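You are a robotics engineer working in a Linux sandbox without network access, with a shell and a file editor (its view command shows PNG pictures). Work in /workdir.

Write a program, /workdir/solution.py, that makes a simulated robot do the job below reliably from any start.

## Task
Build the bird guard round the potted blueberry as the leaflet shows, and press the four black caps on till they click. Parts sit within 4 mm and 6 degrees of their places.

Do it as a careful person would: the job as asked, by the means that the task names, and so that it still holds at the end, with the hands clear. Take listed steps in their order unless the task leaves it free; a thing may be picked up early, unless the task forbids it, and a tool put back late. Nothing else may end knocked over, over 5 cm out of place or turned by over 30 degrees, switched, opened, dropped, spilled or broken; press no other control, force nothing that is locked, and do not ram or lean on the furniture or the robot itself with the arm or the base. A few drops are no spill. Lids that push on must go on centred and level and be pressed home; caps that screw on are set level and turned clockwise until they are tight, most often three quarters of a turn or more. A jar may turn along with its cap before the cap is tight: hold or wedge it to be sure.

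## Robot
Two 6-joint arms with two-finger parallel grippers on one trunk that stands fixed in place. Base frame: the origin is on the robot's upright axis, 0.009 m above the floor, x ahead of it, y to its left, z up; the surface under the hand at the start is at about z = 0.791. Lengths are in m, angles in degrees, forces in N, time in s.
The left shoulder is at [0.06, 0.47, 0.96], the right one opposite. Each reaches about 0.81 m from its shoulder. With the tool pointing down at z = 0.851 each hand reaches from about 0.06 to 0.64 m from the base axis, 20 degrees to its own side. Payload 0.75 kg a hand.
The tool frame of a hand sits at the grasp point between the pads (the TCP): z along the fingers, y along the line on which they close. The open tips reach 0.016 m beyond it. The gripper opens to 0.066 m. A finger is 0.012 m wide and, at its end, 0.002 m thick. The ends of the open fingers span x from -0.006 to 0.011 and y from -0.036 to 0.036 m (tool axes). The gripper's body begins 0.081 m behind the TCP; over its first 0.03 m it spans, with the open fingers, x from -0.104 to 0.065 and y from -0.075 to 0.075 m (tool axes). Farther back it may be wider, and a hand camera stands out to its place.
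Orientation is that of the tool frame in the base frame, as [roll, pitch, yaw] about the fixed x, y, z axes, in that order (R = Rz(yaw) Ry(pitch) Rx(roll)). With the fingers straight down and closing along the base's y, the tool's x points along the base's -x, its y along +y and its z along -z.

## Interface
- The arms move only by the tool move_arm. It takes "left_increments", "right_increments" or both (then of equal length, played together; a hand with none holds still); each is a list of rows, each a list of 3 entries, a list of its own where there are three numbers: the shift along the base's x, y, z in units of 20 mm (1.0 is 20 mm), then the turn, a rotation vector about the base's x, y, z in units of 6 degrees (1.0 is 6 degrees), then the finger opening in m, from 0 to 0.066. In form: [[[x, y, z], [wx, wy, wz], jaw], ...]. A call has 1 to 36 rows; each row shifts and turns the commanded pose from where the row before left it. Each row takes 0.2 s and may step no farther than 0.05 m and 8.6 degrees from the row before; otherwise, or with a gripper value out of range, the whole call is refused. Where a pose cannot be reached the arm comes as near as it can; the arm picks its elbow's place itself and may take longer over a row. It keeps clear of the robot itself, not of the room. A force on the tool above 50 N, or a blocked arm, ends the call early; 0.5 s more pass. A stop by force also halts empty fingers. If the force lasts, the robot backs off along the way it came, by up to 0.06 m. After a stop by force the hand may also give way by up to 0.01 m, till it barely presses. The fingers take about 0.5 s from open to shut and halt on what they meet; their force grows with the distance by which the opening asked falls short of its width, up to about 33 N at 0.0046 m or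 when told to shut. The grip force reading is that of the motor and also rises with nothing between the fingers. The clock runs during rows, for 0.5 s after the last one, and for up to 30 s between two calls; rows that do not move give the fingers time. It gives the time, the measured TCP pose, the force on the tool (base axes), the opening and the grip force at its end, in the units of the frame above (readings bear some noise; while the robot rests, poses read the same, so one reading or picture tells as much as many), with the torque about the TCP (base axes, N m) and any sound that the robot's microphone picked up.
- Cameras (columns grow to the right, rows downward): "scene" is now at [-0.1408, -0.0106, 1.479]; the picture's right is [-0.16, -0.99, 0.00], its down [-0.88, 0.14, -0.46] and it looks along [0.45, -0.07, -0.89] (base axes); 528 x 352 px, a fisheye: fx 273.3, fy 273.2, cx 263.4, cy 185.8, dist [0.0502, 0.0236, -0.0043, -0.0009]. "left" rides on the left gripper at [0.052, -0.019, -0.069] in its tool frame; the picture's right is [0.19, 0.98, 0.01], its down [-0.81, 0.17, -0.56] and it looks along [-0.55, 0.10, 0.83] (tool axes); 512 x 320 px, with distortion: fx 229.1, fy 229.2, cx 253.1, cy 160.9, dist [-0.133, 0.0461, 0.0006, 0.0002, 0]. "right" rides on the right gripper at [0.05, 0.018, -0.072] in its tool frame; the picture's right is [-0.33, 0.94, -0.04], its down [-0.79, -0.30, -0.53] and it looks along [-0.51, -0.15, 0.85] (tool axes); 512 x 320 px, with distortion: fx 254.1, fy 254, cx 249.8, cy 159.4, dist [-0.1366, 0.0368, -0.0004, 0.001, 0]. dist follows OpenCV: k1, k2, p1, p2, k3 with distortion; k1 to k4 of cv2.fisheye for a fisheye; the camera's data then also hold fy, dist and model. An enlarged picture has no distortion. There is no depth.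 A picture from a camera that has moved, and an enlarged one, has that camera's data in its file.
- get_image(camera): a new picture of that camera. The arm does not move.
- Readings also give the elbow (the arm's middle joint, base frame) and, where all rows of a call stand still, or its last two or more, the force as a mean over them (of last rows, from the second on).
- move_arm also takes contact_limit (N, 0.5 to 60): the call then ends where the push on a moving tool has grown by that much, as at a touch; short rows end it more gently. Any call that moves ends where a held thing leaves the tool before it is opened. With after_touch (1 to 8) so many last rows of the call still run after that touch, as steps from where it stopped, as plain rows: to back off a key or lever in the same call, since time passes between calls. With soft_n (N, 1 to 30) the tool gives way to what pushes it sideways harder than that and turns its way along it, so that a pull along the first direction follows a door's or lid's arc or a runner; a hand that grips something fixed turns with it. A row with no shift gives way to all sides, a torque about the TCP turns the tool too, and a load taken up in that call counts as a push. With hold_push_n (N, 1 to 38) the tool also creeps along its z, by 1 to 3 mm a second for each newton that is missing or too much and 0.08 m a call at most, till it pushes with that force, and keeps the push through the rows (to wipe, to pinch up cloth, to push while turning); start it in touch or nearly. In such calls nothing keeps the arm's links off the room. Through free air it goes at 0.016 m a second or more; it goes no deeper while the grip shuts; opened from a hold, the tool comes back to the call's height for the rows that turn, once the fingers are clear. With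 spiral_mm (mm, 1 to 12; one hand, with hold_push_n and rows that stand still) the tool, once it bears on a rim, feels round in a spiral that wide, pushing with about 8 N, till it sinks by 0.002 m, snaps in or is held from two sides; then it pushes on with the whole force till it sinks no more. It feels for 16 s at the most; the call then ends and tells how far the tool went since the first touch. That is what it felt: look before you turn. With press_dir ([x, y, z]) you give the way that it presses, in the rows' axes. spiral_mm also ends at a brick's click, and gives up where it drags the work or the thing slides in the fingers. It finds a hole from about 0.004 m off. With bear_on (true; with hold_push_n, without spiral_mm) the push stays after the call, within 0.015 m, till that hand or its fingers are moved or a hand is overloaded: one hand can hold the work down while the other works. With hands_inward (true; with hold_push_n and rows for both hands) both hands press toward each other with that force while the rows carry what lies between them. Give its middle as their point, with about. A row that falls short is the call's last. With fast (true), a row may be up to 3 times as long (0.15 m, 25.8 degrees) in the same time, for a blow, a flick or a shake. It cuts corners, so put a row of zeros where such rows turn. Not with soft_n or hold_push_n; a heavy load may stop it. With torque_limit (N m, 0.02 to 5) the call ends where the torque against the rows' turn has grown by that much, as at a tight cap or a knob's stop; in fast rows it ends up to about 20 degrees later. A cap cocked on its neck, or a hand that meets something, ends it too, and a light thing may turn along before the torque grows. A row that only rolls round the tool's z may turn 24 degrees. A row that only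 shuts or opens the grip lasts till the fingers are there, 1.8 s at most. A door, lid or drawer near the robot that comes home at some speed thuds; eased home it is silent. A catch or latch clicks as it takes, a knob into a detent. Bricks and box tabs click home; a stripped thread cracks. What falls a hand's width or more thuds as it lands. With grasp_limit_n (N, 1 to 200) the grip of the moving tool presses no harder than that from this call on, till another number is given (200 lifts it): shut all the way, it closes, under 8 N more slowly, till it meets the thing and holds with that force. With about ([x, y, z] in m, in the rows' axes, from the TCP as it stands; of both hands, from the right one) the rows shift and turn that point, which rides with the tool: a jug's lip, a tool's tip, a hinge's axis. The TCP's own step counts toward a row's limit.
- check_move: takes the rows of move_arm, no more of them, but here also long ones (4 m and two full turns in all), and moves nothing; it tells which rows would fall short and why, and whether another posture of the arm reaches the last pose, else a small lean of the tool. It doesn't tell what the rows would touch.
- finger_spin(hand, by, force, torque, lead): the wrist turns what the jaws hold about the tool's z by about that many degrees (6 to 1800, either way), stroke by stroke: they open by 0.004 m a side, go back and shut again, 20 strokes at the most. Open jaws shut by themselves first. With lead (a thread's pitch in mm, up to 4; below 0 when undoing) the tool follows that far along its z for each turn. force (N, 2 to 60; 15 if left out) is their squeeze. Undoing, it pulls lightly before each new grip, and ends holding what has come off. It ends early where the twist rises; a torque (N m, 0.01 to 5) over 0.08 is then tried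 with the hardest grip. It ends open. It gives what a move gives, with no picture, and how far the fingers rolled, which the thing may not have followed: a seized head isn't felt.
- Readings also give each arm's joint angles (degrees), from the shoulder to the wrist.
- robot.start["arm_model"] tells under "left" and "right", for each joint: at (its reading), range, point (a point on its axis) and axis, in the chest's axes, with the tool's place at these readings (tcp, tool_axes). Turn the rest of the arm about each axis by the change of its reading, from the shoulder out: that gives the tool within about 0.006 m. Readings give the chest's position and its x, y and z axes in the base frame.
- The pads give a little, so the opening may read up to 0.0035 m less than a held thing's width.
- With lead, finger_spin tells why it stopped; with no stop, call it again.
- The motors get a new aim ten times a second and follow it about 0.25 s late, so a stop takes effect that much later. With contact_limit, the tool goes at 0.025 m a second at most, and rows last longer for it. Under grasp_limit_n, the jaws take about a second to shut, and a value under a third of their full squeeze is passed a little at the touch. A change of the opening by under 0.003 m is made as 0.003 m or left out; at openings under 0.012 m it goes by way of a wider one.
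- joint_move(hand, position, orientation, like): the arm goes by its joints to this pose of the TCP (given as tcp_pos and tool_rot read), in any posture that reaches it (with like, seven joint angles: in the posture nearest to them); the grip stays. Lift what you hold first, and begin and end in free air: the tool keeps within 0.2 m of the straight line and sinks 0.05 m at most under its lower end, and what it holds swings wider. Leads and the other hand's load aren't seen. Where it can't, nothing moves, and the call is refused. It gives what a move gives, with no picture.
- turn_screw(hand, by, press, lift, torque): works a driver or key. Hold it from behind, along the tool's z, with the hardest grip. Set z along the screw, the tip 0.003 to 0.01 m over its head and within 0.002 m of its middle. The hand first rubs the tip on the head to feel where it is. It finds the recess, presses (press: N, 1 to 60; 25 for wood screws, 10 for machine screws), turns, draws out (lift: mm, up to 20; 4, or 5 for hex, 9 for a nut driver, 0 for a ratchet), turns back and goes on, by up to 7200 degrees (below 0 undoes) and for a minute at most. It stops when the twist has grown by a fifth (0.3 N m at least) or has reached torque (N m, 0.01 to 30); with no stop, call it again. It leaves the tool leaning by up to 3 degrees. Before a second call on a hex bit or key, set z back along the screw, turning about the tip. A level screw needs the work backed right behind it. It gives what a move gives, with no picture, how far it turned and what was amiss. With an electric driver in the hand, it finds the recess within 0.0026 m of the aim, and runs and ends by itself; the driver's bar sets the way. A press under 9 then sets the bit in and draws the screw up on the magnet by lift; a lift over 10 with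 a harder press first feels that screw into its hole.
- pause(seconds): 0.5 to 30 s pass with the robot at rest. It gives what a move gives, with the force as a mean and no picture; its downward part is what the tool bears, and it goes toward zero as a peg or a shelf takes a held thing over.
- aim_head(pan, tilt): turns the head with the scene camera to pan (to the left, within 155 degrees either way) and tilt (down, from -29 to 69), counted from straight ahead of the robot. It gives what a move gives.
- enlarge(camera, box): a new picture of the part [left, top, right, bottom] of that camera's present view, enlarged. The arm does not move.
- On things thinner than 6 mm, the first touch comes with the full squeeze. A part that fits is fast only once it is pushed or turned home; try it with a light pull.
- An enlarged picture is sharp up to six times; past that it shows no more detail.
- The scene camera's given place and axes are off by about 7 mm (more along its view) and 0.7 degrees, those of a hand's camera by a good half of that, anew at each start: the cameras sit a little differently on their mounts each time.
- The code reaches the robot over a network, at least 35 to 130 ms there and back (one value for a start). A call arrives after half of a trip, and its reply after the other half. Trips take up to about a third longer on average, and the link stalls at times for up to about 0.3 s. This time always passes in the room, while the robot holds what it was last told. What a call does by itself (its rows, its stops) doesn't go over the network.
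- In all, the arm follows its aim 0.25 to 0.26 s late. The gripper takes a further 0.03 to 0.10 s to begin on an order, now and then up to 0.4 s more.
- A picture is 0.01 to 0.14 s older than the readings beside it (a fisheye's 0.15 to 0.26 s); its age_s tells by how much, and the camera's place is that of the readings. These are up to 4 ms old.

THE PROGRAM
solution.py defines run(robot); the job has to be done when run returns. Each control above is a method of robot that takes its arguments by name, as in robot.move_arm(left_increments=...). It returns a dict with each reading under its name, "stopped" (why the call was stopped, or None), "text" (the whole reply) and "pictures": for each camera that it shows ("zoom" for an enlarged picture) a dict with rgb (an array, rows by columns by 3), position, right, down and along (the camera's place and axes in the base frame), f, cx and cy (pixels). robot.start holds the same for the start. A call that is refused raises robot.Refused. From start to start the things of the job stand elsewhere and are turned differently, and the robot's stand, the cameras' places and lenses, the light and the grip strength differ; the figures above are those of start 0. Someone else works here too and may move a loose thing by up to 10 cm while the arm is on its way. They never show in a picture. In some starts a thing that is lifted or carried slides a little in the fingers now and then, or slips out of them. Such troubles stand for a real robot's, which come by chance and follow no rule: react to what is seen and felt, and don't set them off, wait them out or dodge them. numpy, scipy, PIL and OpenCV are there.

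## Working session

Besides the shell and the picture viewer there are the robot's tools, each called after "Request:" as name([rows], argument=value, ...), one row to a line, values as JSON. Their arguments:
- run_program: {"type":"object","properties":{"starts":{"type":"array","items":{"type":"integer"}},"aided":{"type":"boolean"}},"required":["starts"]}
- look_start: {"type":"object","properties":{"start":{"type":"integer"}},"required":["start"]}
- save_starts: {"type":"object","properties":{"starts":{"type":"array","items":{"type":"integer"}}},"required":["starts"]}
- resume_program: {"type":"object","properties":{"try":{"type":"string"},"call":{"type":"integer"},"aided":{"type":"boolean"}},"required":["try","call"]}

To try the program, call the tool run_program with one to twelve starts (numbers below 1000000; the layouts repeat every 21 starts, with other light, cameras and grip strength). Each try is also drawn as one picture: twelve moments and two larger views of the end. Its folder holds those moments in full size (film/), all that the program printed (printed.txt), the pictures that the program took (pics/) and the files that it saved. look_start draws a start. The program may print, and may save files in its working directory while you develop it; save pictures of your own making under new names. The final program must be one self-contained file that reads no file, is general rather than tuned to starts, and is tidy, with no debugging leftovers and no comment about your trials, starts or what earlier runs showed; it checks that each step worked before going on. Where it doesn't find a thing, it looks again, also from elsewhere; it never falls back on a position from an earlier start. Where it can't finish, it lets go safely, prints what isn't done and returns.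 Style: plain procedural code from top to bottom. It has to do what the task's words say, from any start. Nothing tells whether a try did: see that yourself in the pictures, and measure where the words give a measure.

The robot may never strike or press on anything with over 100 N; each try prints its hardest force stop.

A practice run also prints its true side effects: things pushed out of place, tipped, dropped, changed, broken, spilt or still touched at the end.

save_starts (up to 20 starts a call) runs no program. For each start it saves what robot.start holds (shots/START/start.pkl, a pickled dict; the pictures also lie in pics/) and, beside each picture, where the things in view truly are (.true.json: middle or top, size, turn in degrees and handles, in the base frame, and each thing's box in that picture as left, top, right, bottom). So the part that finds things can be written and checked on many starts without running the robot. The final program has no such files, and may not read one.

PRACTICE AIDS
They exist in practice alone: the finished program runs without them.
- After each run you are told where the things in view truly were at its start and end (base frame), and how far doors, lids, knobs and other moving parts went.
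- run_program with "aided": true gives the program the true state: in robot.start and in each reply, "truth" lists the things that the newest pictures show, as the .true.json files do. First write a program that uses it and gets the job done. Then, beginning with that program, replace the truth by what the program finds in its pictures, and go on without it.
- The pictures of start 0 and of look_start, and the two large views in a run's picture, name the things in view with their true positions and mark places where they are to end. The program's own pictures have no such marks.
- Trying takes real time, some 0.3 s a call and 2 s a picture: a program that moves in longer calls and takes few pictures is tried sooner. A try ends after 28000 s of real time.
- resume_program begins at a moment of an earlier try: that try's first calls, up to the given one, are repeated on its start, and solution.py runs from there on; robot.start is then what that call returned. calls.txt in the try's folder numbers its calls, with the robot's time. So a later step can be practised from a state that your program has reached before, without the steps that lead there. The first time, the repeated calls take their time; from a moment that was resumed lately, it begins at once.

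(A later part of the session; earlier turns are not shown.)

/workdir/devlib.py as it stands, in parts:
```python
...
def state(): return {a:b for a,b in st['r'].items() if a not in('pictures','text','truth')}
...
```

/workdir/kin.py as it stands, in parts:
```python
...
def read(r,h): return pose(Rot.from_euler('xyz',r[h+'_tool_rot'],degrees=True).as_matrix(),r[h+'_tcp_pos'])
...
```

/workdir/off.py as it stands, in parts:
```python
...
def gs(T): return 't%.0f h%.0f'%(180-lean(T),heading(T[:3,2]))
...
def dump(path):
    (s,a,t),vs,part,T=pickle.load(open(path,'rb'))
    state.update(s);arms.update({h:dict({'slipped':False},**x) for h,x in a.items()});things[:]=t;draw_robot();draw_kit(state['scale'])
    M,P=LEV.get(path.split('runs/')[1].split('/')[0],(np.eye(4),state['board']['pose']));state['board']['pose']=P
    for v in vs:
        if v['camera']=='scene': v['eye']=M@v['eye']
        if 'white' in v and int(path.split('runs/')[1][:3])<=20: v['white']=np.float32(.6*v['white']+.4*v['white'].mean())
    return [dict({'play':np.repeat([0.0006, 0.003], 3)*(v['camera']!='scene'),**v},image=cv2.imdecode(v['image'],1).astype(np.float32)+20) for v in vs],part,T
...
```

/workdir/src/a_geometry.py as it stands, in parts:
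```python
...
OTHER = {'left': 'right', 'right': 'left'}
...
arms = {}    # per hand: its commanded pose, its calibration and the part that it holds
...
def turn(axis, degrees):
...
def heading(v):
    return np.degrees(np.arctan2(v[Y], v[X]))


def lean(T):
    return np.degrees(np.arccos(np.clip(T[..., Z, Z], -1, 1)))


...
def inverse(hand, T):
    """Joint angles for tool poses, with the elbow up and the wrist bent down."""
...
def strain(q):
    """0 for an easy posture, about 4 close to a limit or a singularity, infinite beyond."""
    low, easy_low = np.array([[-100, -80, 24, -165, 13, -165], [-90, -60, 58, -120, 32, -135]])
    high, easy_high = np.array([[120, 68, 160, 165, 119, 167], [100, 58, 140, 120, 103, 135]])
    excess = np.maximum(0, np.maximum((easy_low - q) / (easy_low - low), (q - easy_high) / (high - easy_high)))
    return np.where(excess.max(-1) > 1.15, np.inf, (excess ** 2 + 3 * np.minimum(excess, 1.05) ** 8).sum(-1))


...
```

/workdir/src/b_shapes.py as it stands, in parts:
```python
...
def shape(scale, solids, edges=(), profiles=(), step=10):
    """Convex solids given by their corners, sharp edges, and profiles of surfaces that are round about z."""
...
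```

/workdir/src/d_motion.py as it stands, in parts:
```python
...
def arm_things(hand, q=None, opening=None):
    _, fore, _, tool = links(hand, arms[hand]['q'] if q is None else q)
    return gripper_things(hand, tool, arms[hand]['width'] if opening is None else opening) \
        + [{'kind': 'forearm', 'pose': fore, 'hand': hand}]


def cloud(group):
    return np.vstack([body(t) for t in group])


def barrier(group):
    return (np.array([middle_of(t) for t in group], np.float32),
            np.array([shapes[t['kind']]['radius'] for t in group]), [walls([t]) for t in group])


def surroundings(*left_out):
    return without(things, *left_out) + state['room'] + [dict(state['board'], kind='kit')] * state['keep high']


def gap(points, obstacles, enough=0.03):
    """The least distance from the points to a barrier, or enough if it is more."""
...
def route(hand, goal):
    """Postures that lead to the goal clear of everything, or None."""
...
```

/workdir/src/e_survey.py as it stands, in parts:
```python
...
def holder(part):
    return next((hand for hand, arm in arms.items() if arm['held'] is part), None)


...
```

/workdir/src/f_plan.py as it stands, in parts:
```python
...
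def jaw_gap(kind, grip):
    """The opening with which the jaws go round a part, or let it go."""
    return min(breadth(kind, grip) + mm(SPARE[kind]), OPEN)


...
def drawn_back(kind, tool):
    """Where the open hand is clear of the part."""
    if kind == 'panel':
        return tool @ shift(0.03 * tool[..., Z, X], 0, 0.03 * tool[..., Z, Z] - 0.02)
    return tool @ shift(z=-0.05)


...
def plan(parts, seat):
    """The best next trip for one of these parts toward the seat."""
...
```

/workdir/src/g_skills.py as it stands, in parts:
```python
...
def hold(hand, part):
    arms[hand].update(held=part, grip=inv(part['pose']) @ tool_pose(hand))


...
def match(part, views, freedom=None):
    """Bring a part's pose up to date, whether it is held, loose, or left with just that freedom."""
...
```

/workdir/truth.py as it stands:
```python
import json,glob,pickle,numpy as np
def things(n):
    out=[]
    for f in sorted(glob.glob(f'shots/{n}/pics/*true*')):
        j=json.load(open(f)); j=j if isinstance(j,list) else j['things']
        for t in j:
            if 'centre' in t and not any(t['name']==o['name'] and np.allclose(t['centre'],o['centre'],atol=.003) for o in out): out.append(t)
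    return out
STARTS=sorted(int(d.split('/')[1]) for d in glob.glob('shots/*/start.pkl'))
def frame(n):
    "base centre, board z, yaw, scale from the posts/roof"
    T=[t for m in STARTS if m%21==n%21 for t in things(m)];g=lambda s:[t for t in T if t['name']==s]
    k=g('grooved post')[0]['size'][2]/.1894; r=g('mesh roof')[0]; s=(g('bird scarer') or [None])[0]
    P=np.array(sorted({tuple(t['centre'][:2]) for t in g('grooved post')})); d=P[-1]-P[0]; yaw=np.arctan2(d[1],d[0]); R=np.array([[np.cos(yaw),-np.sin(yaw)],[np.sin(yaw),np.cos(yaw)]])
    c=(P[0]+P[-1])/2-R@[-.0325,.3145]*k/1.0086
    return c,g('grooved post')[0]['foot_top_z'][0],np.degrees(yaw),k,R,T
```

Request:
run_program(starts=[132,133,135,138,141,145], aided=true)

```text
start 132: the program ran to its end; ended at 1758 s after 611 calls; force stops 0; side effects: none; picture: runs/044_start132/film.png
truly, at the start (base frame, m): grooved post middle [0.578, 0.269, 0.91], turned 88.0 degrees; mesh panel middle [0.581, 0.152, 0.886], turned -92.0 degrees; grooved post middle [0.507, 0.272, 0.91], turned 88.0 degrees; mesh panel middle [0.532, 0.154, 0.886], turned -92.0 degrees; grooved post middle [0.436, 0.274, 0.91], turned 88.0 degrees; mesh panel middle [0.483, 0.155, 0.886], turned -92.0 degrees; grooved post middle [0.365, 0.276, 0.91], turned -2.0 degrees; mesh panel middle [0.434, 0.157, 0.886], turned -92.0 degrees; little saucer middle [0.351, -0.174, 0.824], turned -92.0 degrees; potted blueberry middle [0.346, -0.282, 0.89], turned -92.0 degrees; mesh roof middle [0.498, -0.288, 0.831], turned -92.0 degrees; bird scarer middle [0.521, -0.166, 0.852], turned -92.0 degrees; post cap middle [0.415, 0.331, 0.815], turned -170.0 degrees; post cap middle [0.468, 0.344, 0.815], turned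 139.0 degrees; post cap middle [0.63, 0.212, 0.815], turned -166.0 degrees; guard base middle [0.492, -0.042, 0.831], turned -92.0 degrees
truly, at the end (base frame, m): grooved post middle [0.528, -0.125, 0.916], turned 80.0 degrees; mesh panel middle [0.583, 0.152, 0.886], turned -92.0 degrees; grooved post middle [0.412, 0.039, 0.916], turned 80.0 degrees; mesh panel middle [0.533, 0.154, 0.886], turned -92.0 degrees; grooved post middle [0.388, -0.101, 0.916], turned 80.0 degrees; mesh panel middle [0.484, 0.155, 0.886], turned -92.0 degrees; grooved post middle [0.552, 0.015, 0.916], turned -10.0 degrees; mesh panel middle [0.435, 0.157, 0.886], turned -92.0 degrees; little saucer middle [0.47, -0.043, 0.829], turned -44.0 degrees; potted blueberry middle [0.469, -0.044, 0.9], turned -41.0 degrees; mesh roof middle [0.469, -0.281, 0.831], turned -92.0 degrees; bird scarer middle [0.521, -0.166, 0.852], turned -92.0 degrees; post cap middle [0.632, 0.299, 0.815], turned -132.0 degrees; post cap middle [0.415, 0.331, 0.815], turned -170.0 degrees; post cap middle [0.468, 0.344, 0.815], turned 139.0 degrees; post cap middle [0.63, 0.212, 0.815], turned -166.0 degrees
Setback: forced drop.
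Setback: the post is not seen where it should be.
Setback: the post is not seen where it should be.
Setback: no hand can take the post to its place.
Setback: no hand can take the post to its place.
Setback: the post is not seen where it should be.
Setback: the post is not seen where it should be.
Setback: the post is not seen where it should be.
Setback: the post is not seen where it should be.
Setback: the post is not seen where it should be.
Setback: the post is not seen where it should be.
Stopped, since twenty attempts were not enough. Not fitted: post, panel, panel, panel, panel, roof, cap, cap, cap, cap, scarer.

start 133: the program ran to its end; ended at 1677 s after 686 calls; force stops 1, the hardest at 50 N; side effects: none; picture: runs/044_start133/film.png
truly, at the start (base frame, m): grooved post middle [0.569, 0.324, 0.907], turned 88.0 degrees; mesh panel middle [0.568, 0.204, 0.882], turned -92.0 degrees; grooved post middle [0.496, 0.327, 0.907], turned -92.0 degrees; mesh panel middle [0.518, 0.206, 0.882], turned -92.0 degrees; grooved post middle [0.423, 0.33, 0.907], turned 91.0 degrees; mesh panel middle [0.468, 0.208, 0.882], turned -92.0 degrees; grooved post middle [0.351, 0.333, 0.907], turned 88.0 degrees; mesh panel middle [0.417, 0.21, 0.882], turned -92.0 degrees; little saucer middle [0.332, -0.128, 0.818], turned -92.0 degrees; potted blueberry middle [0.288, -0.318, 0.886], turned 113.0 degrees; mesh roof middle [0.482, -0.246, 0.825], turned -92.0 degrees; bird scarer middle [0.506, -0.121, 0.847], turned -92.0 degrees; post cap middle [0.269, 0.322, 0.809], turned 108.0 degrees; post cap middle [0.257, 0.156, 0.809], turned -136.0 degrees; post cap middle [0.66, 0.209, 0.809], turned 39.0 degrees; guard board middle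 [0.439, 0.008, 0.813], turned -92.0 degrees
truly, at the end (base frame, m): grooved post middle [0.545, 0.182, 0.835], turned -179.0 degrees; mesh panel middle [0.569, 0.233, 0.882], turned -92.0 degrees; grooved post middle [0.536, 0.071, 0.913], turned -99.0 degrees; mesh panel middle [0.516, 0.206, 0.882], turned -92.0 degrees; grooved post middle [0.514, -0.073, 0.913], turned 81.0 degrees; mesh panel middle [0.47, 0.208, 0.882], turned -92.0 degrees; grooved post middle [0.37, -0.051, 0.913], turned 171.0 degrees; mesh panel middle [0.417, 0.21, 0.882], turned -92.0 degrees; little saucer middle [0.454, 0.01, 0.824], turned 160.0 degrees; potted blueberry middle [0.455, 0.011, 0.896], turned -177.0 degrees; mesh roof middle [0.482, -0.246, 0.825], turned -92.0 degrees; bird scarer middle [0.506, -0.121, 0.847], turned -92.0 degrees; post cap middle [0.269, 0.322, 0.809], turned 108.0 degrees; post cap middle [0.257, 0.156, 0.809], turned -136.0 degrees; post cap middle [0.66, 0.209, 0.809], turned 39.0 degrees; ball of twine middle [0.647, 0.471, 0.831], turned -106.0 degrees
truly, parts that move: small spray bottle trigger turns from 0 (shut) to 20 (open) degrees: -0 at the start, -0 to -0 on the way, -0 at the end
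Setback: forced drop.
Setback: the post is not seen where it should be.
Setback: the left arm was stopped (stopped in row 1 (left hand): the force on the tool passed its limit at 50 N (the readings are from after the stop); the commanded pose is now the measured one).
Setback: the right arm cannot go straight there.
Setback: no hand can take the post to its place.
Setback: no hand can take the post to its place.
Setback: no hand can take the post to its place.
Setback: no hand can take the post to its place.
Setback: no hand can take the post to its place.
Setback: no hand can take the post to its place.
Setback: no hand can take the post to its place.
Setback: no hand can take the post to its place.
FAILED RuntimeError('too many')

start 135: the program ran to its end; ended at 828 s after 355 calls; force stops 0; side effects: guard post is still touched; picture: runs/044_start135/film.png
truly, at the start (base frame, m): grooved post middle [0.567, 0.342, 0.914], turned 97.0 degrees; mesh panel middle [0.583, 0.222, 0.889], turned -86.0 degrees; grooved post middle [0.494, 0.336, 0.914], turned 94.0 degrees; mesh panel middle [0.533, 0.218, 0.889], turned -86.0 degrees; grooved post middle [0.422, 0.331, 0.914], turned 94.0 degrees; mesh panel middle [0.482, 0.215, 0.889], turned -86.0 degrees; grooved post middle [0.349, 0.325, 0.914], turned 94.0 degrees; mesh panel middle [0.432, 0.211, 0.889], turned -86.0 degrees; little saucer middle [0.383, -0.137, 0.825], turned -86.0 degrees; potted blueberry middle [0.39, -0.247, 0.893], turned -86.0 degrees; mesh roof middle [0.547, -0.236, 0.833], turned -86.0 degrees; bird scarer middle [0.557, -0.109, 0.854], turned -86.0 degrees; post cap middle [0.349, 0.035, 0.828], turned 84.0 degrees; post cap middle [0.288,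 0.13, 0.816], turned 138.0 degrees; post cap middle [0.301, -0.116, 0.816], turned 147.0 degrees; post cap middle [0.275, 0.274, 0.816], turned -180.0 degrees
truly, at the end (base frame, m): grooved post middle [0.542, 0.115, 0.92], turned 102.0 degrees; mesh panel middle [0.583, 0.222, 0.889], turned -86.0 degrees; grooved post middle [0.494, 0.336, 0.914], turned 94.0 degrees; mesh panel middle [0.533, 0.218, 0.889], turned -86.0 degrees; grooved post middle [0.422, 0.331, 0.914], turned 94.0 degrees; mesh panel middle [0.482, 0.215, 0.889], turned -86.0 degrees; grooved post middle [0.239, -0.081, 1.109], turned -90.0 degrees; mesh panel middle [0.432, 0.211, 0.889], turned -86.0 degrees; little saucer middle [0.486, 0.029, 0.831], turned 136.0 degrees; potted blueberry middle [0.484, 0.026, 0.903], turned -34.0 degrees; mesh roof middle [0.547, -0.236, 0.833], turned -86.0 degrees; bird scarer middle [0.559, -0.109, 0.854], turned -88.0 degrees; post cap middle [0.349, 0.035, 0.829], turned 84.0 degrees; post cap middle [0.288, 0.13, 0.816], turned 138.0 degrees; post cap middle [0.301, -0.116, 0.816], turned 147.0 degrees; post cap middle [0.275, 0.274, 0.816], turned -180.0 degrees
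Setback: forced drop.
Setback: the left arm finds no clear way.
Setback: no hand can take the post to its place.
Setback: no hand can take the post to its place.
Setback: no hand can take the post to its place.
Setback: no hand can take the post to its place.
Setback: no hand can take the post to its place.
Setback: no hand can take the post to its place.
Setback: no hand can take the post to its place.
Setback: no hand can take the post to its place.
Setback: no hand can take the post to its place.
Setback: no hand can take the post to its place.
FAILED RuntimeError('too many')

start 138: the program ran to its end; ended at 1204 s after 723 calls; force stops 0; side effects: none; picture: runs/044_start138/film.png
truly, at the start (base frame, m): grooved post middle [0.59, 0.227, 0.918], turned 85.0 degrees; mesh panel middle [0.587, 0.104, 0.892], turned -95.0 degrees; grooved post middle [0.516, 0.233, 0.918], turned 85.0 degrees; mesh panel middle [0.536, 0.108, 0.892], turned -95.0 degrees; grooved post middle [0.442, 0.24, 0.918], turned 85.0 degrees; mesh panel middle [0.484, 0.112, 0.892], turned -95.0 degrees; grooved post middle [0.368, 0.246, 0.918], turned 82.0 degrees; mesh panel middle [0.43, 0.117, 0.892], turned -95.0 degrees; little saucer middle [0.328, -0.226, 0.827], turned -95.0 degrees; potted blueberry middle [0.317, -0.339, 0.897], turned -95.0 degrees; mesh roof middle [0.476, -0.354, 0.835], turned -95.0 degrees; bird scarer middle [0.507, -0.227, 0.856], turned -95.0 degrees; post cap middle [0.329, 0.227, 0.83], turned 101.0 degrees; post cap middle [0.348, 0.034, 0.83], turned 158.0 degrees; post cap middle [0.271, 0.004, 0.817], turned 175.0 degrees; post cap middle [0.319, 0.154, 0.831], turned 29.0 degrees
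truly, at the end (base frame, m): grooved post middle [0.397, -0.008, 0.924], turned 168.0 degrees; mesh panel middle [0.381, -0.08, 0.926], turned -102.0 degrees; grooved post middle [0.512, -0.185, 0.924], turned 78.0 degrees; mesh panel middle [0.439, -0.169, 0.926], turned 168.0 degrees; grooved post middle [0.366, -0.154, 0.924], turned -12.0 degrees; mesh panel middle [0.527, -0.112, 0.926], turned -102.0 degrees; grooved post middle [0.543, -0.039, 0.924], turned -12.0 degrees; mesh panel middle [0.471, -0.023, 0.926], turned -12.0 degrees; little saucer middle [0.454, -0.095, 0.833], turned 113.0 degrees; potted blueberry middle [0.453, -0.096, 0.907], turned -47.0 degrees; mesh roof middle [0.455, -0.096, 1.019], turned -102.0 degrees; bird scarer middle [0.455, -0.096, 1.047], turned -102.0 degrees; post cap middle [0.366, -0.154, 1.026], turned 117.0 degrees; post cap middle [0.397, -0.008, 1.026], turned -4.0 degrees; post cap middle [0.511, -0.185, 1.026], turned 21.0 degrees; post cap middle [0.543, -0.039, 1.026], turned 96.0 degrees
Setback: forced drop.
Setback: forced drop.
Setback: forced drop.
Setback: forced drop.
The bird guard is built, and all four caps have clicked.

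start 141: the program ran to its end; ended at 1053 s after 618 calls; force stops 0; side effects: none; picture: runs/044_start141/film.png
truly, at the start (base frame, m): grooved post middle [0.526, 0.231, 0.902], turned 86.0 degrees; mesh panel middle [0.532, 0.109, 0.877], turned -91.0 degrees; grooved post middle [0.453, 0.232, 0.902], turned 89.0 degrees; mesh panel middle [0.481, 0.11, 0.877], turned -91.0 degrees; grooved post middle [0.379, 0.232, 0.902], turned 89.0 degrees; mesh panel middle [0.43, 0.111, 0.877], turned -91.0 degrees; grooved post middle [0.306, 0.233, 0.902], turned 89.0 degrees; mesh panel middle [0.377, 0.111, 0.877], turned -91.0 degrees; little saucer middle [0.3, -0.233, 0.812], turned -91.0 degrees; potted blueberry middle [0.29, -0.41, 0.881], turned -119.0 degrees; mesh roof middle [0.455, -0.348, 0.82], turned -91.0 degrees; bird scarer middle [0.476, -0.221, 0.841], turned -91.0 degrees; post cap middle [0.262, 0.031, 0.816], turned 57.0 degrees; post cap middle [0.534, 0.298, 0.803], turned -129.0 degrees; post cap middle [0.326, 0.036, 0.816], turned 79.0 degrees; post cap middle [0.222, -0.051, 0.803], turned 121.0 degrees
truly, at the end (base frame, m): grooved post middle [0.371, -0.019, 0.908], turned 179.0 degrees; mesh panel middle [0.445, -0.019, 0.91], turned -1.0 degrees; grooved post middle [0.369, -0.166, 0.908], turned -1.0 degrees; mesh panel middle [0.37, -0.093, 0.91], turned -91.0 degrees; grooved post middle [0.516, -0.167, 0.908], turned -1.0 degrees; mesh panel middle [0.517, -0.094, 0.91], turned -90.0 degrees; grooved post middle [0.518, -0.021, 0.908], turned -1.0 degrees; mesh panel middle [0.442, -0.166, 0.91], turned 179.0 degrees; little saucer middle [0.444, -0.092, 0.818], turned -142.0 degrees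; potted blueberry middle [0.442, -0.094, 0.891], turned -49.0 degrees; mesh roof middle [0.445, -0.092, 1.002], turned 0.0 degrees; bird scarer middle [0.445, -0.093, 1.029], turned -92.0 degrees; post cap middle [0.518, -0.021, 1.008], turned 103.0 degrees; post cap middle [0.369, -0.166, 1.008], turned 151.0 degrees; post cap middle [0.371, -0.019, 1.008], turned 172.0 degrees; post cap middle [0.516, -0.167, 1.008], turned -111.0 degrees
Setback: forced drop.
Setback: forced drop.
Setback: forced drop.
Setback: forced drop.
The bird guard is built, and all four caps have clicked.

start 145: the program ran to its end; ended at 565 s after 354 calls; force stops 0; side effects: guard post is still touched; picture: runs/044_start145/film.png
truly, at the start (base frame, m): grooved post middle [0.569, 0.325, 0.918], turned 89.0 degrees; mesh panel middle [0.575, 0.205, 0.892], turned -91.0 degrees; grooved post middle [0.497, 0.327, 0.918], turned 175.0 degrees; mesh panel middle [0.522, 0.206, 0.892], turned -91.0 degrees; grooved post middle [0.424, 0.328, 0.918], turned 89.0 degrees; mesh panel middle [0.474, 0.207, 0.892], turned -91.0 degrees; grooved post middle [0.351, 0.329, 0.918], turned 89.0 degrees; mesh panel middle [0.424, 0.208, 0.892], turned -91.0 degrees; little saucer middle [0.343, -0.133, 0.829], turned -91.0 degrees; potted blueberry middle [0.322, -0.314, 0.897], turned -131.0 degrees; mesh roof middle [0.497, -0.247, 0.836], turned -91.0 degrees; bird scarer middle [0.518, -0.121, 0.858], turned -91.0 degrees; post cap middle [0.305, 0.08, 0.832], turned 112.0 degrees; post cap middle [0.641, 0.299, 0.82], turned 58.0 degrees; post cap middle [0.267, 0.007, 0.819], turned 177.0 degrees; guard board middle [0.448, 0.006, 0.824], turned -91.0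 degrees
truly, at the end (base frame, m): grooved post middle [0.518, 0.101, 0.924], turned 97.0 degrees; mesh panel middle [0.575, 0.205, 0.892], turned -91.0 degrees; grooved post middle [0.34, -0.138, 1.342], turned 0.0 degrees; mesh panel middle [0.522, 0.206, 0.892], turned -91.0 degrees; grooved post middle [0.424, 0.328, 0.918], turned 89.0 degrees; mesh panel middle [0.474, 0.207, 0.892], turned -91.0 degrees; grooved post middle [0.351, 0.329, 0.918], turned 89.0 degrees; mesh panel middle [0.424, 0.208, 0.892], turned -91.0 degrees; little saucer middle [0.456, 0.02, 0.835], turned -144.0 degrees; potted blueberry middle [0.453, 0.02, 0.906], turned -73.0 degrees; mesh roof middle [0.497, -0.247, 0.836], turned -91.0 degrees; bird scarer middle [0.518, -0.121, 0.858], turned -91.0 degrees; post cap middle [0.305, 0.08, 0.832], turned 112.0 degrees; post cap middle [0.641, 0.299, 0.82], turned 58.0 degrees; post cap middle [0.267, 0.007, 0.819], turned 177.0 degrees; small spray bottle trigger middle [0.549, -0.543, 0.987], turned to -0.0 degrees (shut 0.0, open 20.0)
truly, parts that move: small spray bottle trigger turns from 0 (shut) to 20 (open) degrees: -0 at the start, -0 to -0 on the way, -0 at the end
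Setback: forced drop.
Setback: the right arm finds no clear way.
Setback: no hand can take the post to its place.
Setback: no hand can take the post to its place.
Setback: no hand can take the post to its place.
Setback: no hand can take the post to its place.
Setback: no hand can take the post to its place.
Setback: no hand can take the post to its place.
Setback: no hand can take the post to its place.
Setback: no hand can take the post to its place.
Setback: no hand can take the post to its place.
Setback: no hand can take the post to its place.
FAILED RuntimeError('too many')
```

```bash
cd /workdir && for n in 132 133 135 145; do echo "== $n"; awk '/DROP post/{p=1} p' runs/044_start$n/log.txt | grep -v "CKPT seat\|  to seat\|match post slr\|File\|\^\^" | cut -c1-150 | head -19; done; for n in 138 141; do echo "== $n"; awk '/DROP/{p=5} p>0{print; p--}' runs/044_start$n/log.txt | grep -v "CKPT drop\|SETBACK forced" | cut -c1-150; done
```

```text
== 132
#247 394s DROP post 3 0.7456605007980034
#247 394s CKPT drop wall 520 cpu 55
#248 395s SETBACK forced drop ['advance', 'carry_on', 'seat_part']
#261 415s survey ro74 pa81 pa79 pa79 pa76 sc80 ca94 ca91 ca90 ca70
#268 415s search left post []
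#270 460s search left post []
#272 488s search right post [(array([546.4, 118. , 909.3]), np.float64(0.6113548278808594))]
#272 488s plan left seat 0.9 grip [  0.    0.  156.8] t35 [[41, 30, 70, -20, 49, 37], [60, 24, 79, -32, 57, 63]]
#275 516s match post sl 0.18 [0. 0. 0. 0. 0. 0.] err [ -6.6 101.   -6.7] lean 0.1/0
#275 516s SETBACK the post is not seen where it should be ['advance', 'carry_on', 'pick_up', 'take', 'match']
#283 525s survey ro74 pa83 pa79 pa79 pa73 sc80 ca94 ca91 ca90 ca71
#291 562s search left post []
#293 588s search right post [(array([532.4,  50.4, 940.8]), np.float64(0.648727092337101))]
#293 588s plan left seat 1.0 grip [  0.    0.  156.8] t45 [[49, 32, 64, -32, 48, 48], [37, 26, 81, 47, 59, -83]]
#297 617s SETBACK the post is not seen where it should be ['advance', 'carry_on', 'pick_up', 'take', 'match']
#305 627s survey ro74 pa82 pa79 pa90 pa73 sc80 ca94 ca91 ca90 ca71
#313 664s search left post []
#315 691s search right post [(array([555.3, 149.2, 823.1]), np.float64(0.6962918990697616))]
#315 691s SETBACK no hand can take the post to its place ['advance', 'carry_on', 'plan']
== 133
#177 294s DROP post 0 0.7890827789594818
#177 294s CKPT drop wall 343 cpu 42
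#178 296s SETBACK forced drop ['advance', 'carry_on', 'seat_part']
#191 315s survey ro72 po90 po81 po81 pa89 pa73 pa76 pa63 sc80 ca94 ca89
#199 348s search left post [(array([354. , 331.7, 907.3]), np.float64(0.9081863286586407)), (array([498.8, 325.2, 907.3]), np.float64(0.81851635348412
#201 367s search left post [(array([354. , 331.7, 907.3]), np.float64(0.9081863286586407)), (array([498.8, 325.2, 907.3]), np.float64(0.81851635348412
#202 367s search left post [(array([354. , 331.7, 907.3]), np.float64(0.9081863286586407)), (array([498.8, 325.2, 907.3]), np.float64(0.81851635348412
#202 367s plan left seat 0.4 grip [  0.    0.  160.5] t45 [[12, 32, 73, 42, 46, -65], [48, 33, 68, -37, 47, 57]]
#205 403s match post sl 0.08 [0. 0. 0. 0. 0. 0.] err [85.8 89.1 46.9] lean 0.0/95
#205 403s SETBACK the post is not seen where it should be ['advance', 'carry_on', 'pick_up', 'take', 'match']
#212 408s survey ro72 po90 po82 po81 pa89 pa74 pa76 pa64 sc80 ca93 ca89
#220 444s search left post [(array([354. , 331.8, 907.3]), np.float64(0.9055448905236083)), (array([498.8, 325.2, 907.3]), np.float64(0.82329301075268
#222 464s search left post [(array([354. , 331.8, 907.3]), np.float64(0.9055448905236083)), (array([498.8, 325.2, 907.3]), np.float64(0.82329301075268
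#223 464s search left post [(array([354. , 331.8, 907.3]), np.float64(0.9055448905236083)), (array([498.8, 325.2, 907.3]), np.float64(0.82329301075268
#225 495s search left post [(array([354. , 331.8, 907.3]), np.float64(0.9055448905236083)), (array([498.8, 325.2, 907.3]), np.float64(0.82329301075268
#227 514s search right post [(array([354. , 331.8, 907.3]), np.float64(0.9055448905236083)), (array([498.8, 325.2, 907.3]), np.float64(0.8232930107526
#229 540s search right post [(array([354. , 331.8, 907.3]), np.float64(0.9055448905236083)), (array([498.8, 325.2, 907.3]), np.float64(0.8232930107526
#231 562s search left post [(array([354. , 331.8, 907.3]), np.float64(0.9055448905236083)), (array([498.8, 325.2, 907.3]), np.float64(0.82329301075268
#233 595s search right post [(array([354. , 331.8, 907.3]), np.float64(0.9055448905236083)), (array([498.8, 325.2, 907.3]), np.float64(0.8232930107526
== 135
#208 338s DROP post 1 0.4857371002132145
#208 338s CKPT drop wall 425 cpu 47
#209 339s SETBACK forced drop ['advance', 'carry_on', 'seat_part']
#222 358s survey ro70 po84 po77 po84 pa87 pa81 pa78 pa76 sc80 ca95 ca94 ca93 ca91
#225 390s fallen post sr 0.79 [  4.   17.7  27.    7.  -18.7  11. ] err [-0.9 -1.8 -0.2] lean 90.0/90
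#225 390s plan right seat 2.3 grip [ -8.2   0.  164.6] t65 [[46, 25, 103, -19, 29, -144], [51, 38, 69, -71, 38, 86]]
#228 408s fallen post sr 0.82 [-0.  -0.7 -1.1 -0.5  0.2 -0.1] err [-1.1 -2.3 -0.6] lean 89.6/90
#228 408s match post sr 0.82 [-0.  -0.7 -1.1 -0.5  0.2 -0.1] err [-1.1 -2.3 -0.6] lean 89.6/90
#232 422s took right post True width 22.9 27.3 [ 0.9 -0.1 -0.2  0.1 -0.1 -0.1]
#235 429s match post sr 0.81 [ -43.4  -20.3 -112.   -19.2   41.     0.1] err [-0.5 -2.9  0.3] lean 43.9/44
#235 429s plan right hand over 9.8 grip [ -0.5  -0.4 168.4] t20 [[72, 11, 74, -5, 93, -108]]
#236 435s SETBACK the left arm finds no clear way ['advance', 'carry_on', 'hand_over', 'take', 'travel']
#243 442s SETBACK no hand can take the post to its place ['advance', 'carry_on', 'plan']
#255 481s SETBACK no hand can take the post to its place ['advance', 'carry_on', 'plan']
#267 523s SETBACK no hand can take the post to its place ['advance', 'carry_on', 'plan']
#278 562s SETBACK no hand can take the post to its place ['advance', 'carry_on', 'plan']
#289 600s SETBACK no hand can take the post to its place ['advance', 'carry_on', 'plan']
#300 639s SETBACK no hand can take the post to its place ['advance', 'carry_on', 'plan']
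#311 676s SETBACK no hand can take the post to its place ['advance', 'carry_on', 'plan']
== 145
#200 338s DROP post 1 0.48440381169607416
#200 338s CKPT drop wall 415 cpu 50
#201 339s SETBACK forced drop ['advance', 'carry_on', 'seat_part']
#217 361s match post sr 0.75 [ 0.3 -0.5  0.6 -0.1 -0.3 -0.1] 
#222 372s match post sr 0.72 [-0.2 -0.4  1.3 -0.2 -0.3  0.1] 
#222 372s NOT SEATED post
#222 372s plan right seat 0.4 grip [  0.    0.  160.6] t55 [[29, 25, 90, 78, 50, -133], [52, 36, 67, -54, 46, 73]]
#225 376s fallen post sr 0.76 [-74.5 -32.2 155.1 -32.6 174.3  18.3] err [ 12.4   2.1 -18.2] lean 151.2/28
#225 376s match post sr 0.76 [-74.5 -32.2 155.1  87.7 137.5  70.8] err [ 12.4   2.1 -18.2] lean 151.2/28
#225 376s took right post False width 42.0 0.1 
#225 376s plan left hand over 3.8 grip [-1.4  0.  34.8] t135 [[52, 40, 58, 0, 36, 139], [54, 33, 89, 121, 43, -133]]
#229 403s fallen post sl 0.81 [-0.4 -0.2  0.5  1.1  1.9  0.2] err [  9.    3.9 -18.9] lean 152.6/28
#229 403s match post sl 0.81 [-0.4 -0.2  0.5  1.1  1.9  0.2] err [  9.    3.9 -18.9] lean 152.6/28
#232 418s took left post True width 22.4 20.1 [-0.3 -0.5 -0.3 -0.1  0.  -0.1]
#235 422s match post sl 0.61 [ 1.3  0.2 -0.9 -0.2  0.2  0. ] err [  9.5   3.6 -19.5] lean 152.4/28
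#235 422s plan left hand over 2.5 grip [-2.   0.2 33.2] t135 [[54, 33, 89, 121, 44, -133]]
#236 431s SETBACK the right arm finds no clear way ['advance', 'carry_on', 'hand_over', 'take', 'travel']
#243 432s SETBACK no hand can take the post to its place ['advance', 'carry_on', 'plan']
#255 445s SETBACK no hand can take the post to its place ['advance', 'carry_on', 'plan']
== 138
#165 266s DROP post 0 0.5848114836335494
#179 286s survey ro71 po87 po73 po71 po84 pa80 pa77 pa69 pa64 sc79 ca88 ca85 ca84 ca76
#183 322s fallen post slr 0.78 [190.9 -40.9 -32.8  15.9 -10.5 176.9] err [-0.7 -2.5 -0.2] lean 89.9/90
#492 796s DROP roof 0 0.6461344050548075
#509 816s match roof sr 0.63 [ 0.2  0.  -0.2  0.1 -0.   0.1] 
#509 816s   to seat [-0.3 -1.  -0.4 -0.  -0.1 -0.2] base [ 0.1  0.1 -0.  -0.1] err [-0.7 -1.7  0.6] lean 0.1/0
#592 987s DROP cap 2 0.6322119385194679
#606 1006s plan right seat 0.0 grip [-2.5  0.  32.8] t35 [[45, -6, 107, 2, 44, -3], [45, -6, 108, 2, 43, -3]]
#609 1012s match cap sr 0.71 [ 0.5 -0.3 -0.7 -0.3 -0.7 -0. ] err [-0.7 -1.6 -0.4] lean 0.7/0
#705 1177s DROP scarer 0 0.8150760208687406
#722 1196s match scarer sr 0.67 [ 0.3 -0.   0.2  0.1 -0.  -0. ] 
#722 1196s   to seat [-0.7 -0.4 -0.8 -0.5  0.5 -1.1] base [ 0.1 -0.1  0.  -0.2] err [-0.8 -2.1  0.3] lean 0.7/0
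== 141
#328 564s DROP panel 2 0.8653202833023452
#329 566s !! None ['heard: thud']
#345 584s match panel sr 0.85 [ 0.   0.1 -0.  -0.  -0.   0. ] 
#405 692s DROP roof 0 0.6489550671782411
#422 712s match roof sr 0.67 [-0.1  0.2 -0.  -0.  -0.  -0. ] 
#422 712s   to seat [-0.8  0.1 -0.4  0.1 -0.   0.1] base [-0.  -0.1 -0.  -0.1] err [1.1 3.9 0.6] lean 0.1/0
#439 752s DROP cap 0 0.8821659695847979
#453 773s plan left seat 0.0 grip [-5.9  0.  31. ] t55 [[39, 34, 64, 45, 39, -56], [39, 35, 62, 41, 40, -53]]
#457 782s match cap slr 0.80 [ 0.3  0.3 -2.   1.4  0.2 -0. ] err [ 1.3  4.2 -0.4] lean 0.6/0
#600 1023s DROP scarer 0 0.9245823026620235
#617 1044s match scarer sr 0.71 [-0.   0.4  0.3  0.2 -0.4  0. ] 
#617 1044s   to seat [ 0.9  0.1 -1.1 -1.7 -0.7  0.7] base [0.2 0.5 0.  0.2] err [1.1 3.6 1.3] lean 1.9/2
```

```bash
cd /workdir && cat > t99.py <<'EOF'
exec(open('off.py').read())
for n in (135,145):
    vs,part,T=dump(f'runs/044_start{n}/o/0235_post.pkl');match(part,vs);hand=holder(part);taker=OTHER[hand]
    trip=plan([part],things[0]['pose']@state['seat']);M=trip['poses'][-1]
    print(n,trip['way'],round(trip['cost'],1),'meeting',M[:3,3],'lean',lean(M),heading(M[:3,X]),'next',trip['next grip'][:3,3],gs(trip['next grip']))
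    arms[hand]['q']=inverse(hand,M@arms[hand]['grip']);part['pose']=M@turn(Z,180);hold(hand,part)
    for nm,tool in (('back',drawn_back('post',part['pose']@trip['next grip'])),('at',part['pose']@trip['next grip'])):
        q=inverse(taker,tool);mv=arm_things(taker,q,jaw_gap('post',trip['next grip']))
        print(nm,q.round(),strain(q),[(a['kind'],b['kind'],round(1000*gap(cloud([a]),barrier([b])))) for a in mv for b in surroundings()+arm_things(hand) if gap(cloud([a]),barrier([b]))<.02])
    arms[taker]['jaw']=jaw_gap('post',trip['next grip']);print('width',arms[taker]['width'],arms[taker]['q'].round(),route(taker,inverse(taker,drawn_back('post',part['pose']@trip['next grip']))))
EOF
python3 t99.py; ls runs/044_start132/o | sed -n 1,200p | grep "02[56]"; ls runs/044_start132/pics | wc -l; sed -n 246,262p runs/044_start132/calls.txt | cut -c1-120
```

```text
135 hand over 9.8 meeting [ 0.28 -0.08  0.92] lean 25.000000000000004 180.0 next [0.   0.   0.08] t75 h0
back [ 96.  58.  58. -97. 100. 114.] 5.430172111237898e-07 [('forearm', 'stand', 9)]
at [ 91.  56.  59. -99.  95. 115.] 0.0 [('finger', 'post', 9), ('finger', 'post', 9)]
width 0.0658 [  1. -42.  92.  -0. 100.   1.] [array([  1.19, -41.7 ,  91.86,  -0.36, 100.23,   0.8 ]), array([  7.64, -35.85,  88.27,  -3.87, 101.34,   5.01]), array([ 15.13, -29.  ,  90.29, -12.56, 101.27,  13.88]), array([ 28.74, -16.23, 102.74, -34.52,  98.83,  35.28]), array([ 47.82,   1.74, 122.75, -67.02,  94.67,  66.75]), array([ 90.78,  32.73,  81.56, -40.09, 101.17,  20.75]), array([ 93.72,  46.66,  68.16, -72.05, 100.36,  73.14]), array([ 96.04,  57.57,  57.97, -96.84,  99.79, 114.2 ])]
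145 hand over 2.5 meeting [ 0.34 -0.08  0.98] lean 50.0 -90.00000000000001 next [0.   0.   0.16] t55 h0
back [   5.    6.  134.  104.   98. -140.] 0.03337938011744095 [('finger', 'post', 15), ('finger', 'post', 15), ('right', 'bench', -34), ('forearm', 'bench', -47)]
at [  15.    5.  132.  111.   91. -139.] 0.019122710353887167 [('finger', 'post', 9), ('finger', 'post', 9), ('right', 'bench', 15), ('forearm', 'bench', -15)]
width 0.042 [  1. -42.  92.  -1. 100.   0.] None
0261_survey.jpg
0261_survey.pkl
0268_search.jpg
0268_search.pkl
758
246 392.5 s move_arm
247 393.6 s move_arm
248 395.1 s move_arm
249 396.1 s move_arm
250 398.1 s move_arm
251 403.1 s move_arm
252 407.9 s move_arm
253 408.0 s enlarge
254 408.1 s enlarge
255 408.2 s enlarge
256 408.4 s enlarge
257 408.5 s enlarge
258 408.6 s enlarge
259 414.6 s move_arm
260 414.7 s enlarge
261 414.8 s enlarge
262 444.9 s enlarge
```

```bash
cd /workdir && ls runs/044_start132/pics | sed -n 1,6p; python3 - <<'EOF'
import json,glob,cv2,numpy as np
n=sum('enlarge' in l for l in open('runs/044_start132/calls.txt').readlines()[:261]);print(n)
fs=sorted(glob.glob('runs/044_start132/pics/*zoom*.png'));print(len(fs),fs[n-2:n])
ims=[cv2.imread(f) for f in fs[n-2:n]];ims=[cv2.resize(i,None,fx=600/i.shape[0],fy=600/i.shape[0]) for i in ims]
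cv2.imwrite('v/m.png',np.hstack(ims));print(open(fs[n-1].replace('.png','.json')).read()[:600])
EOF
```

```text
000_left.json
000_left.png
000_right.json
000_right.png
000_scene.json
000_scene.png
129
375 ['runs/044_start132/pics/294_zoom.png', 'runs/044_start132/pics/295_zoom.png']
{"position": [0.4421, 0.3417, 1.1278], "right": [0.9729, 0.1518, -0.1744], "down": [0.2151, -0.3172, 0.9236], "along": [0.085, -0.9361, -0.3414], "f": 379.0, "cx": 316.7, "cy": 232.1, "age_s": 0.055}
```

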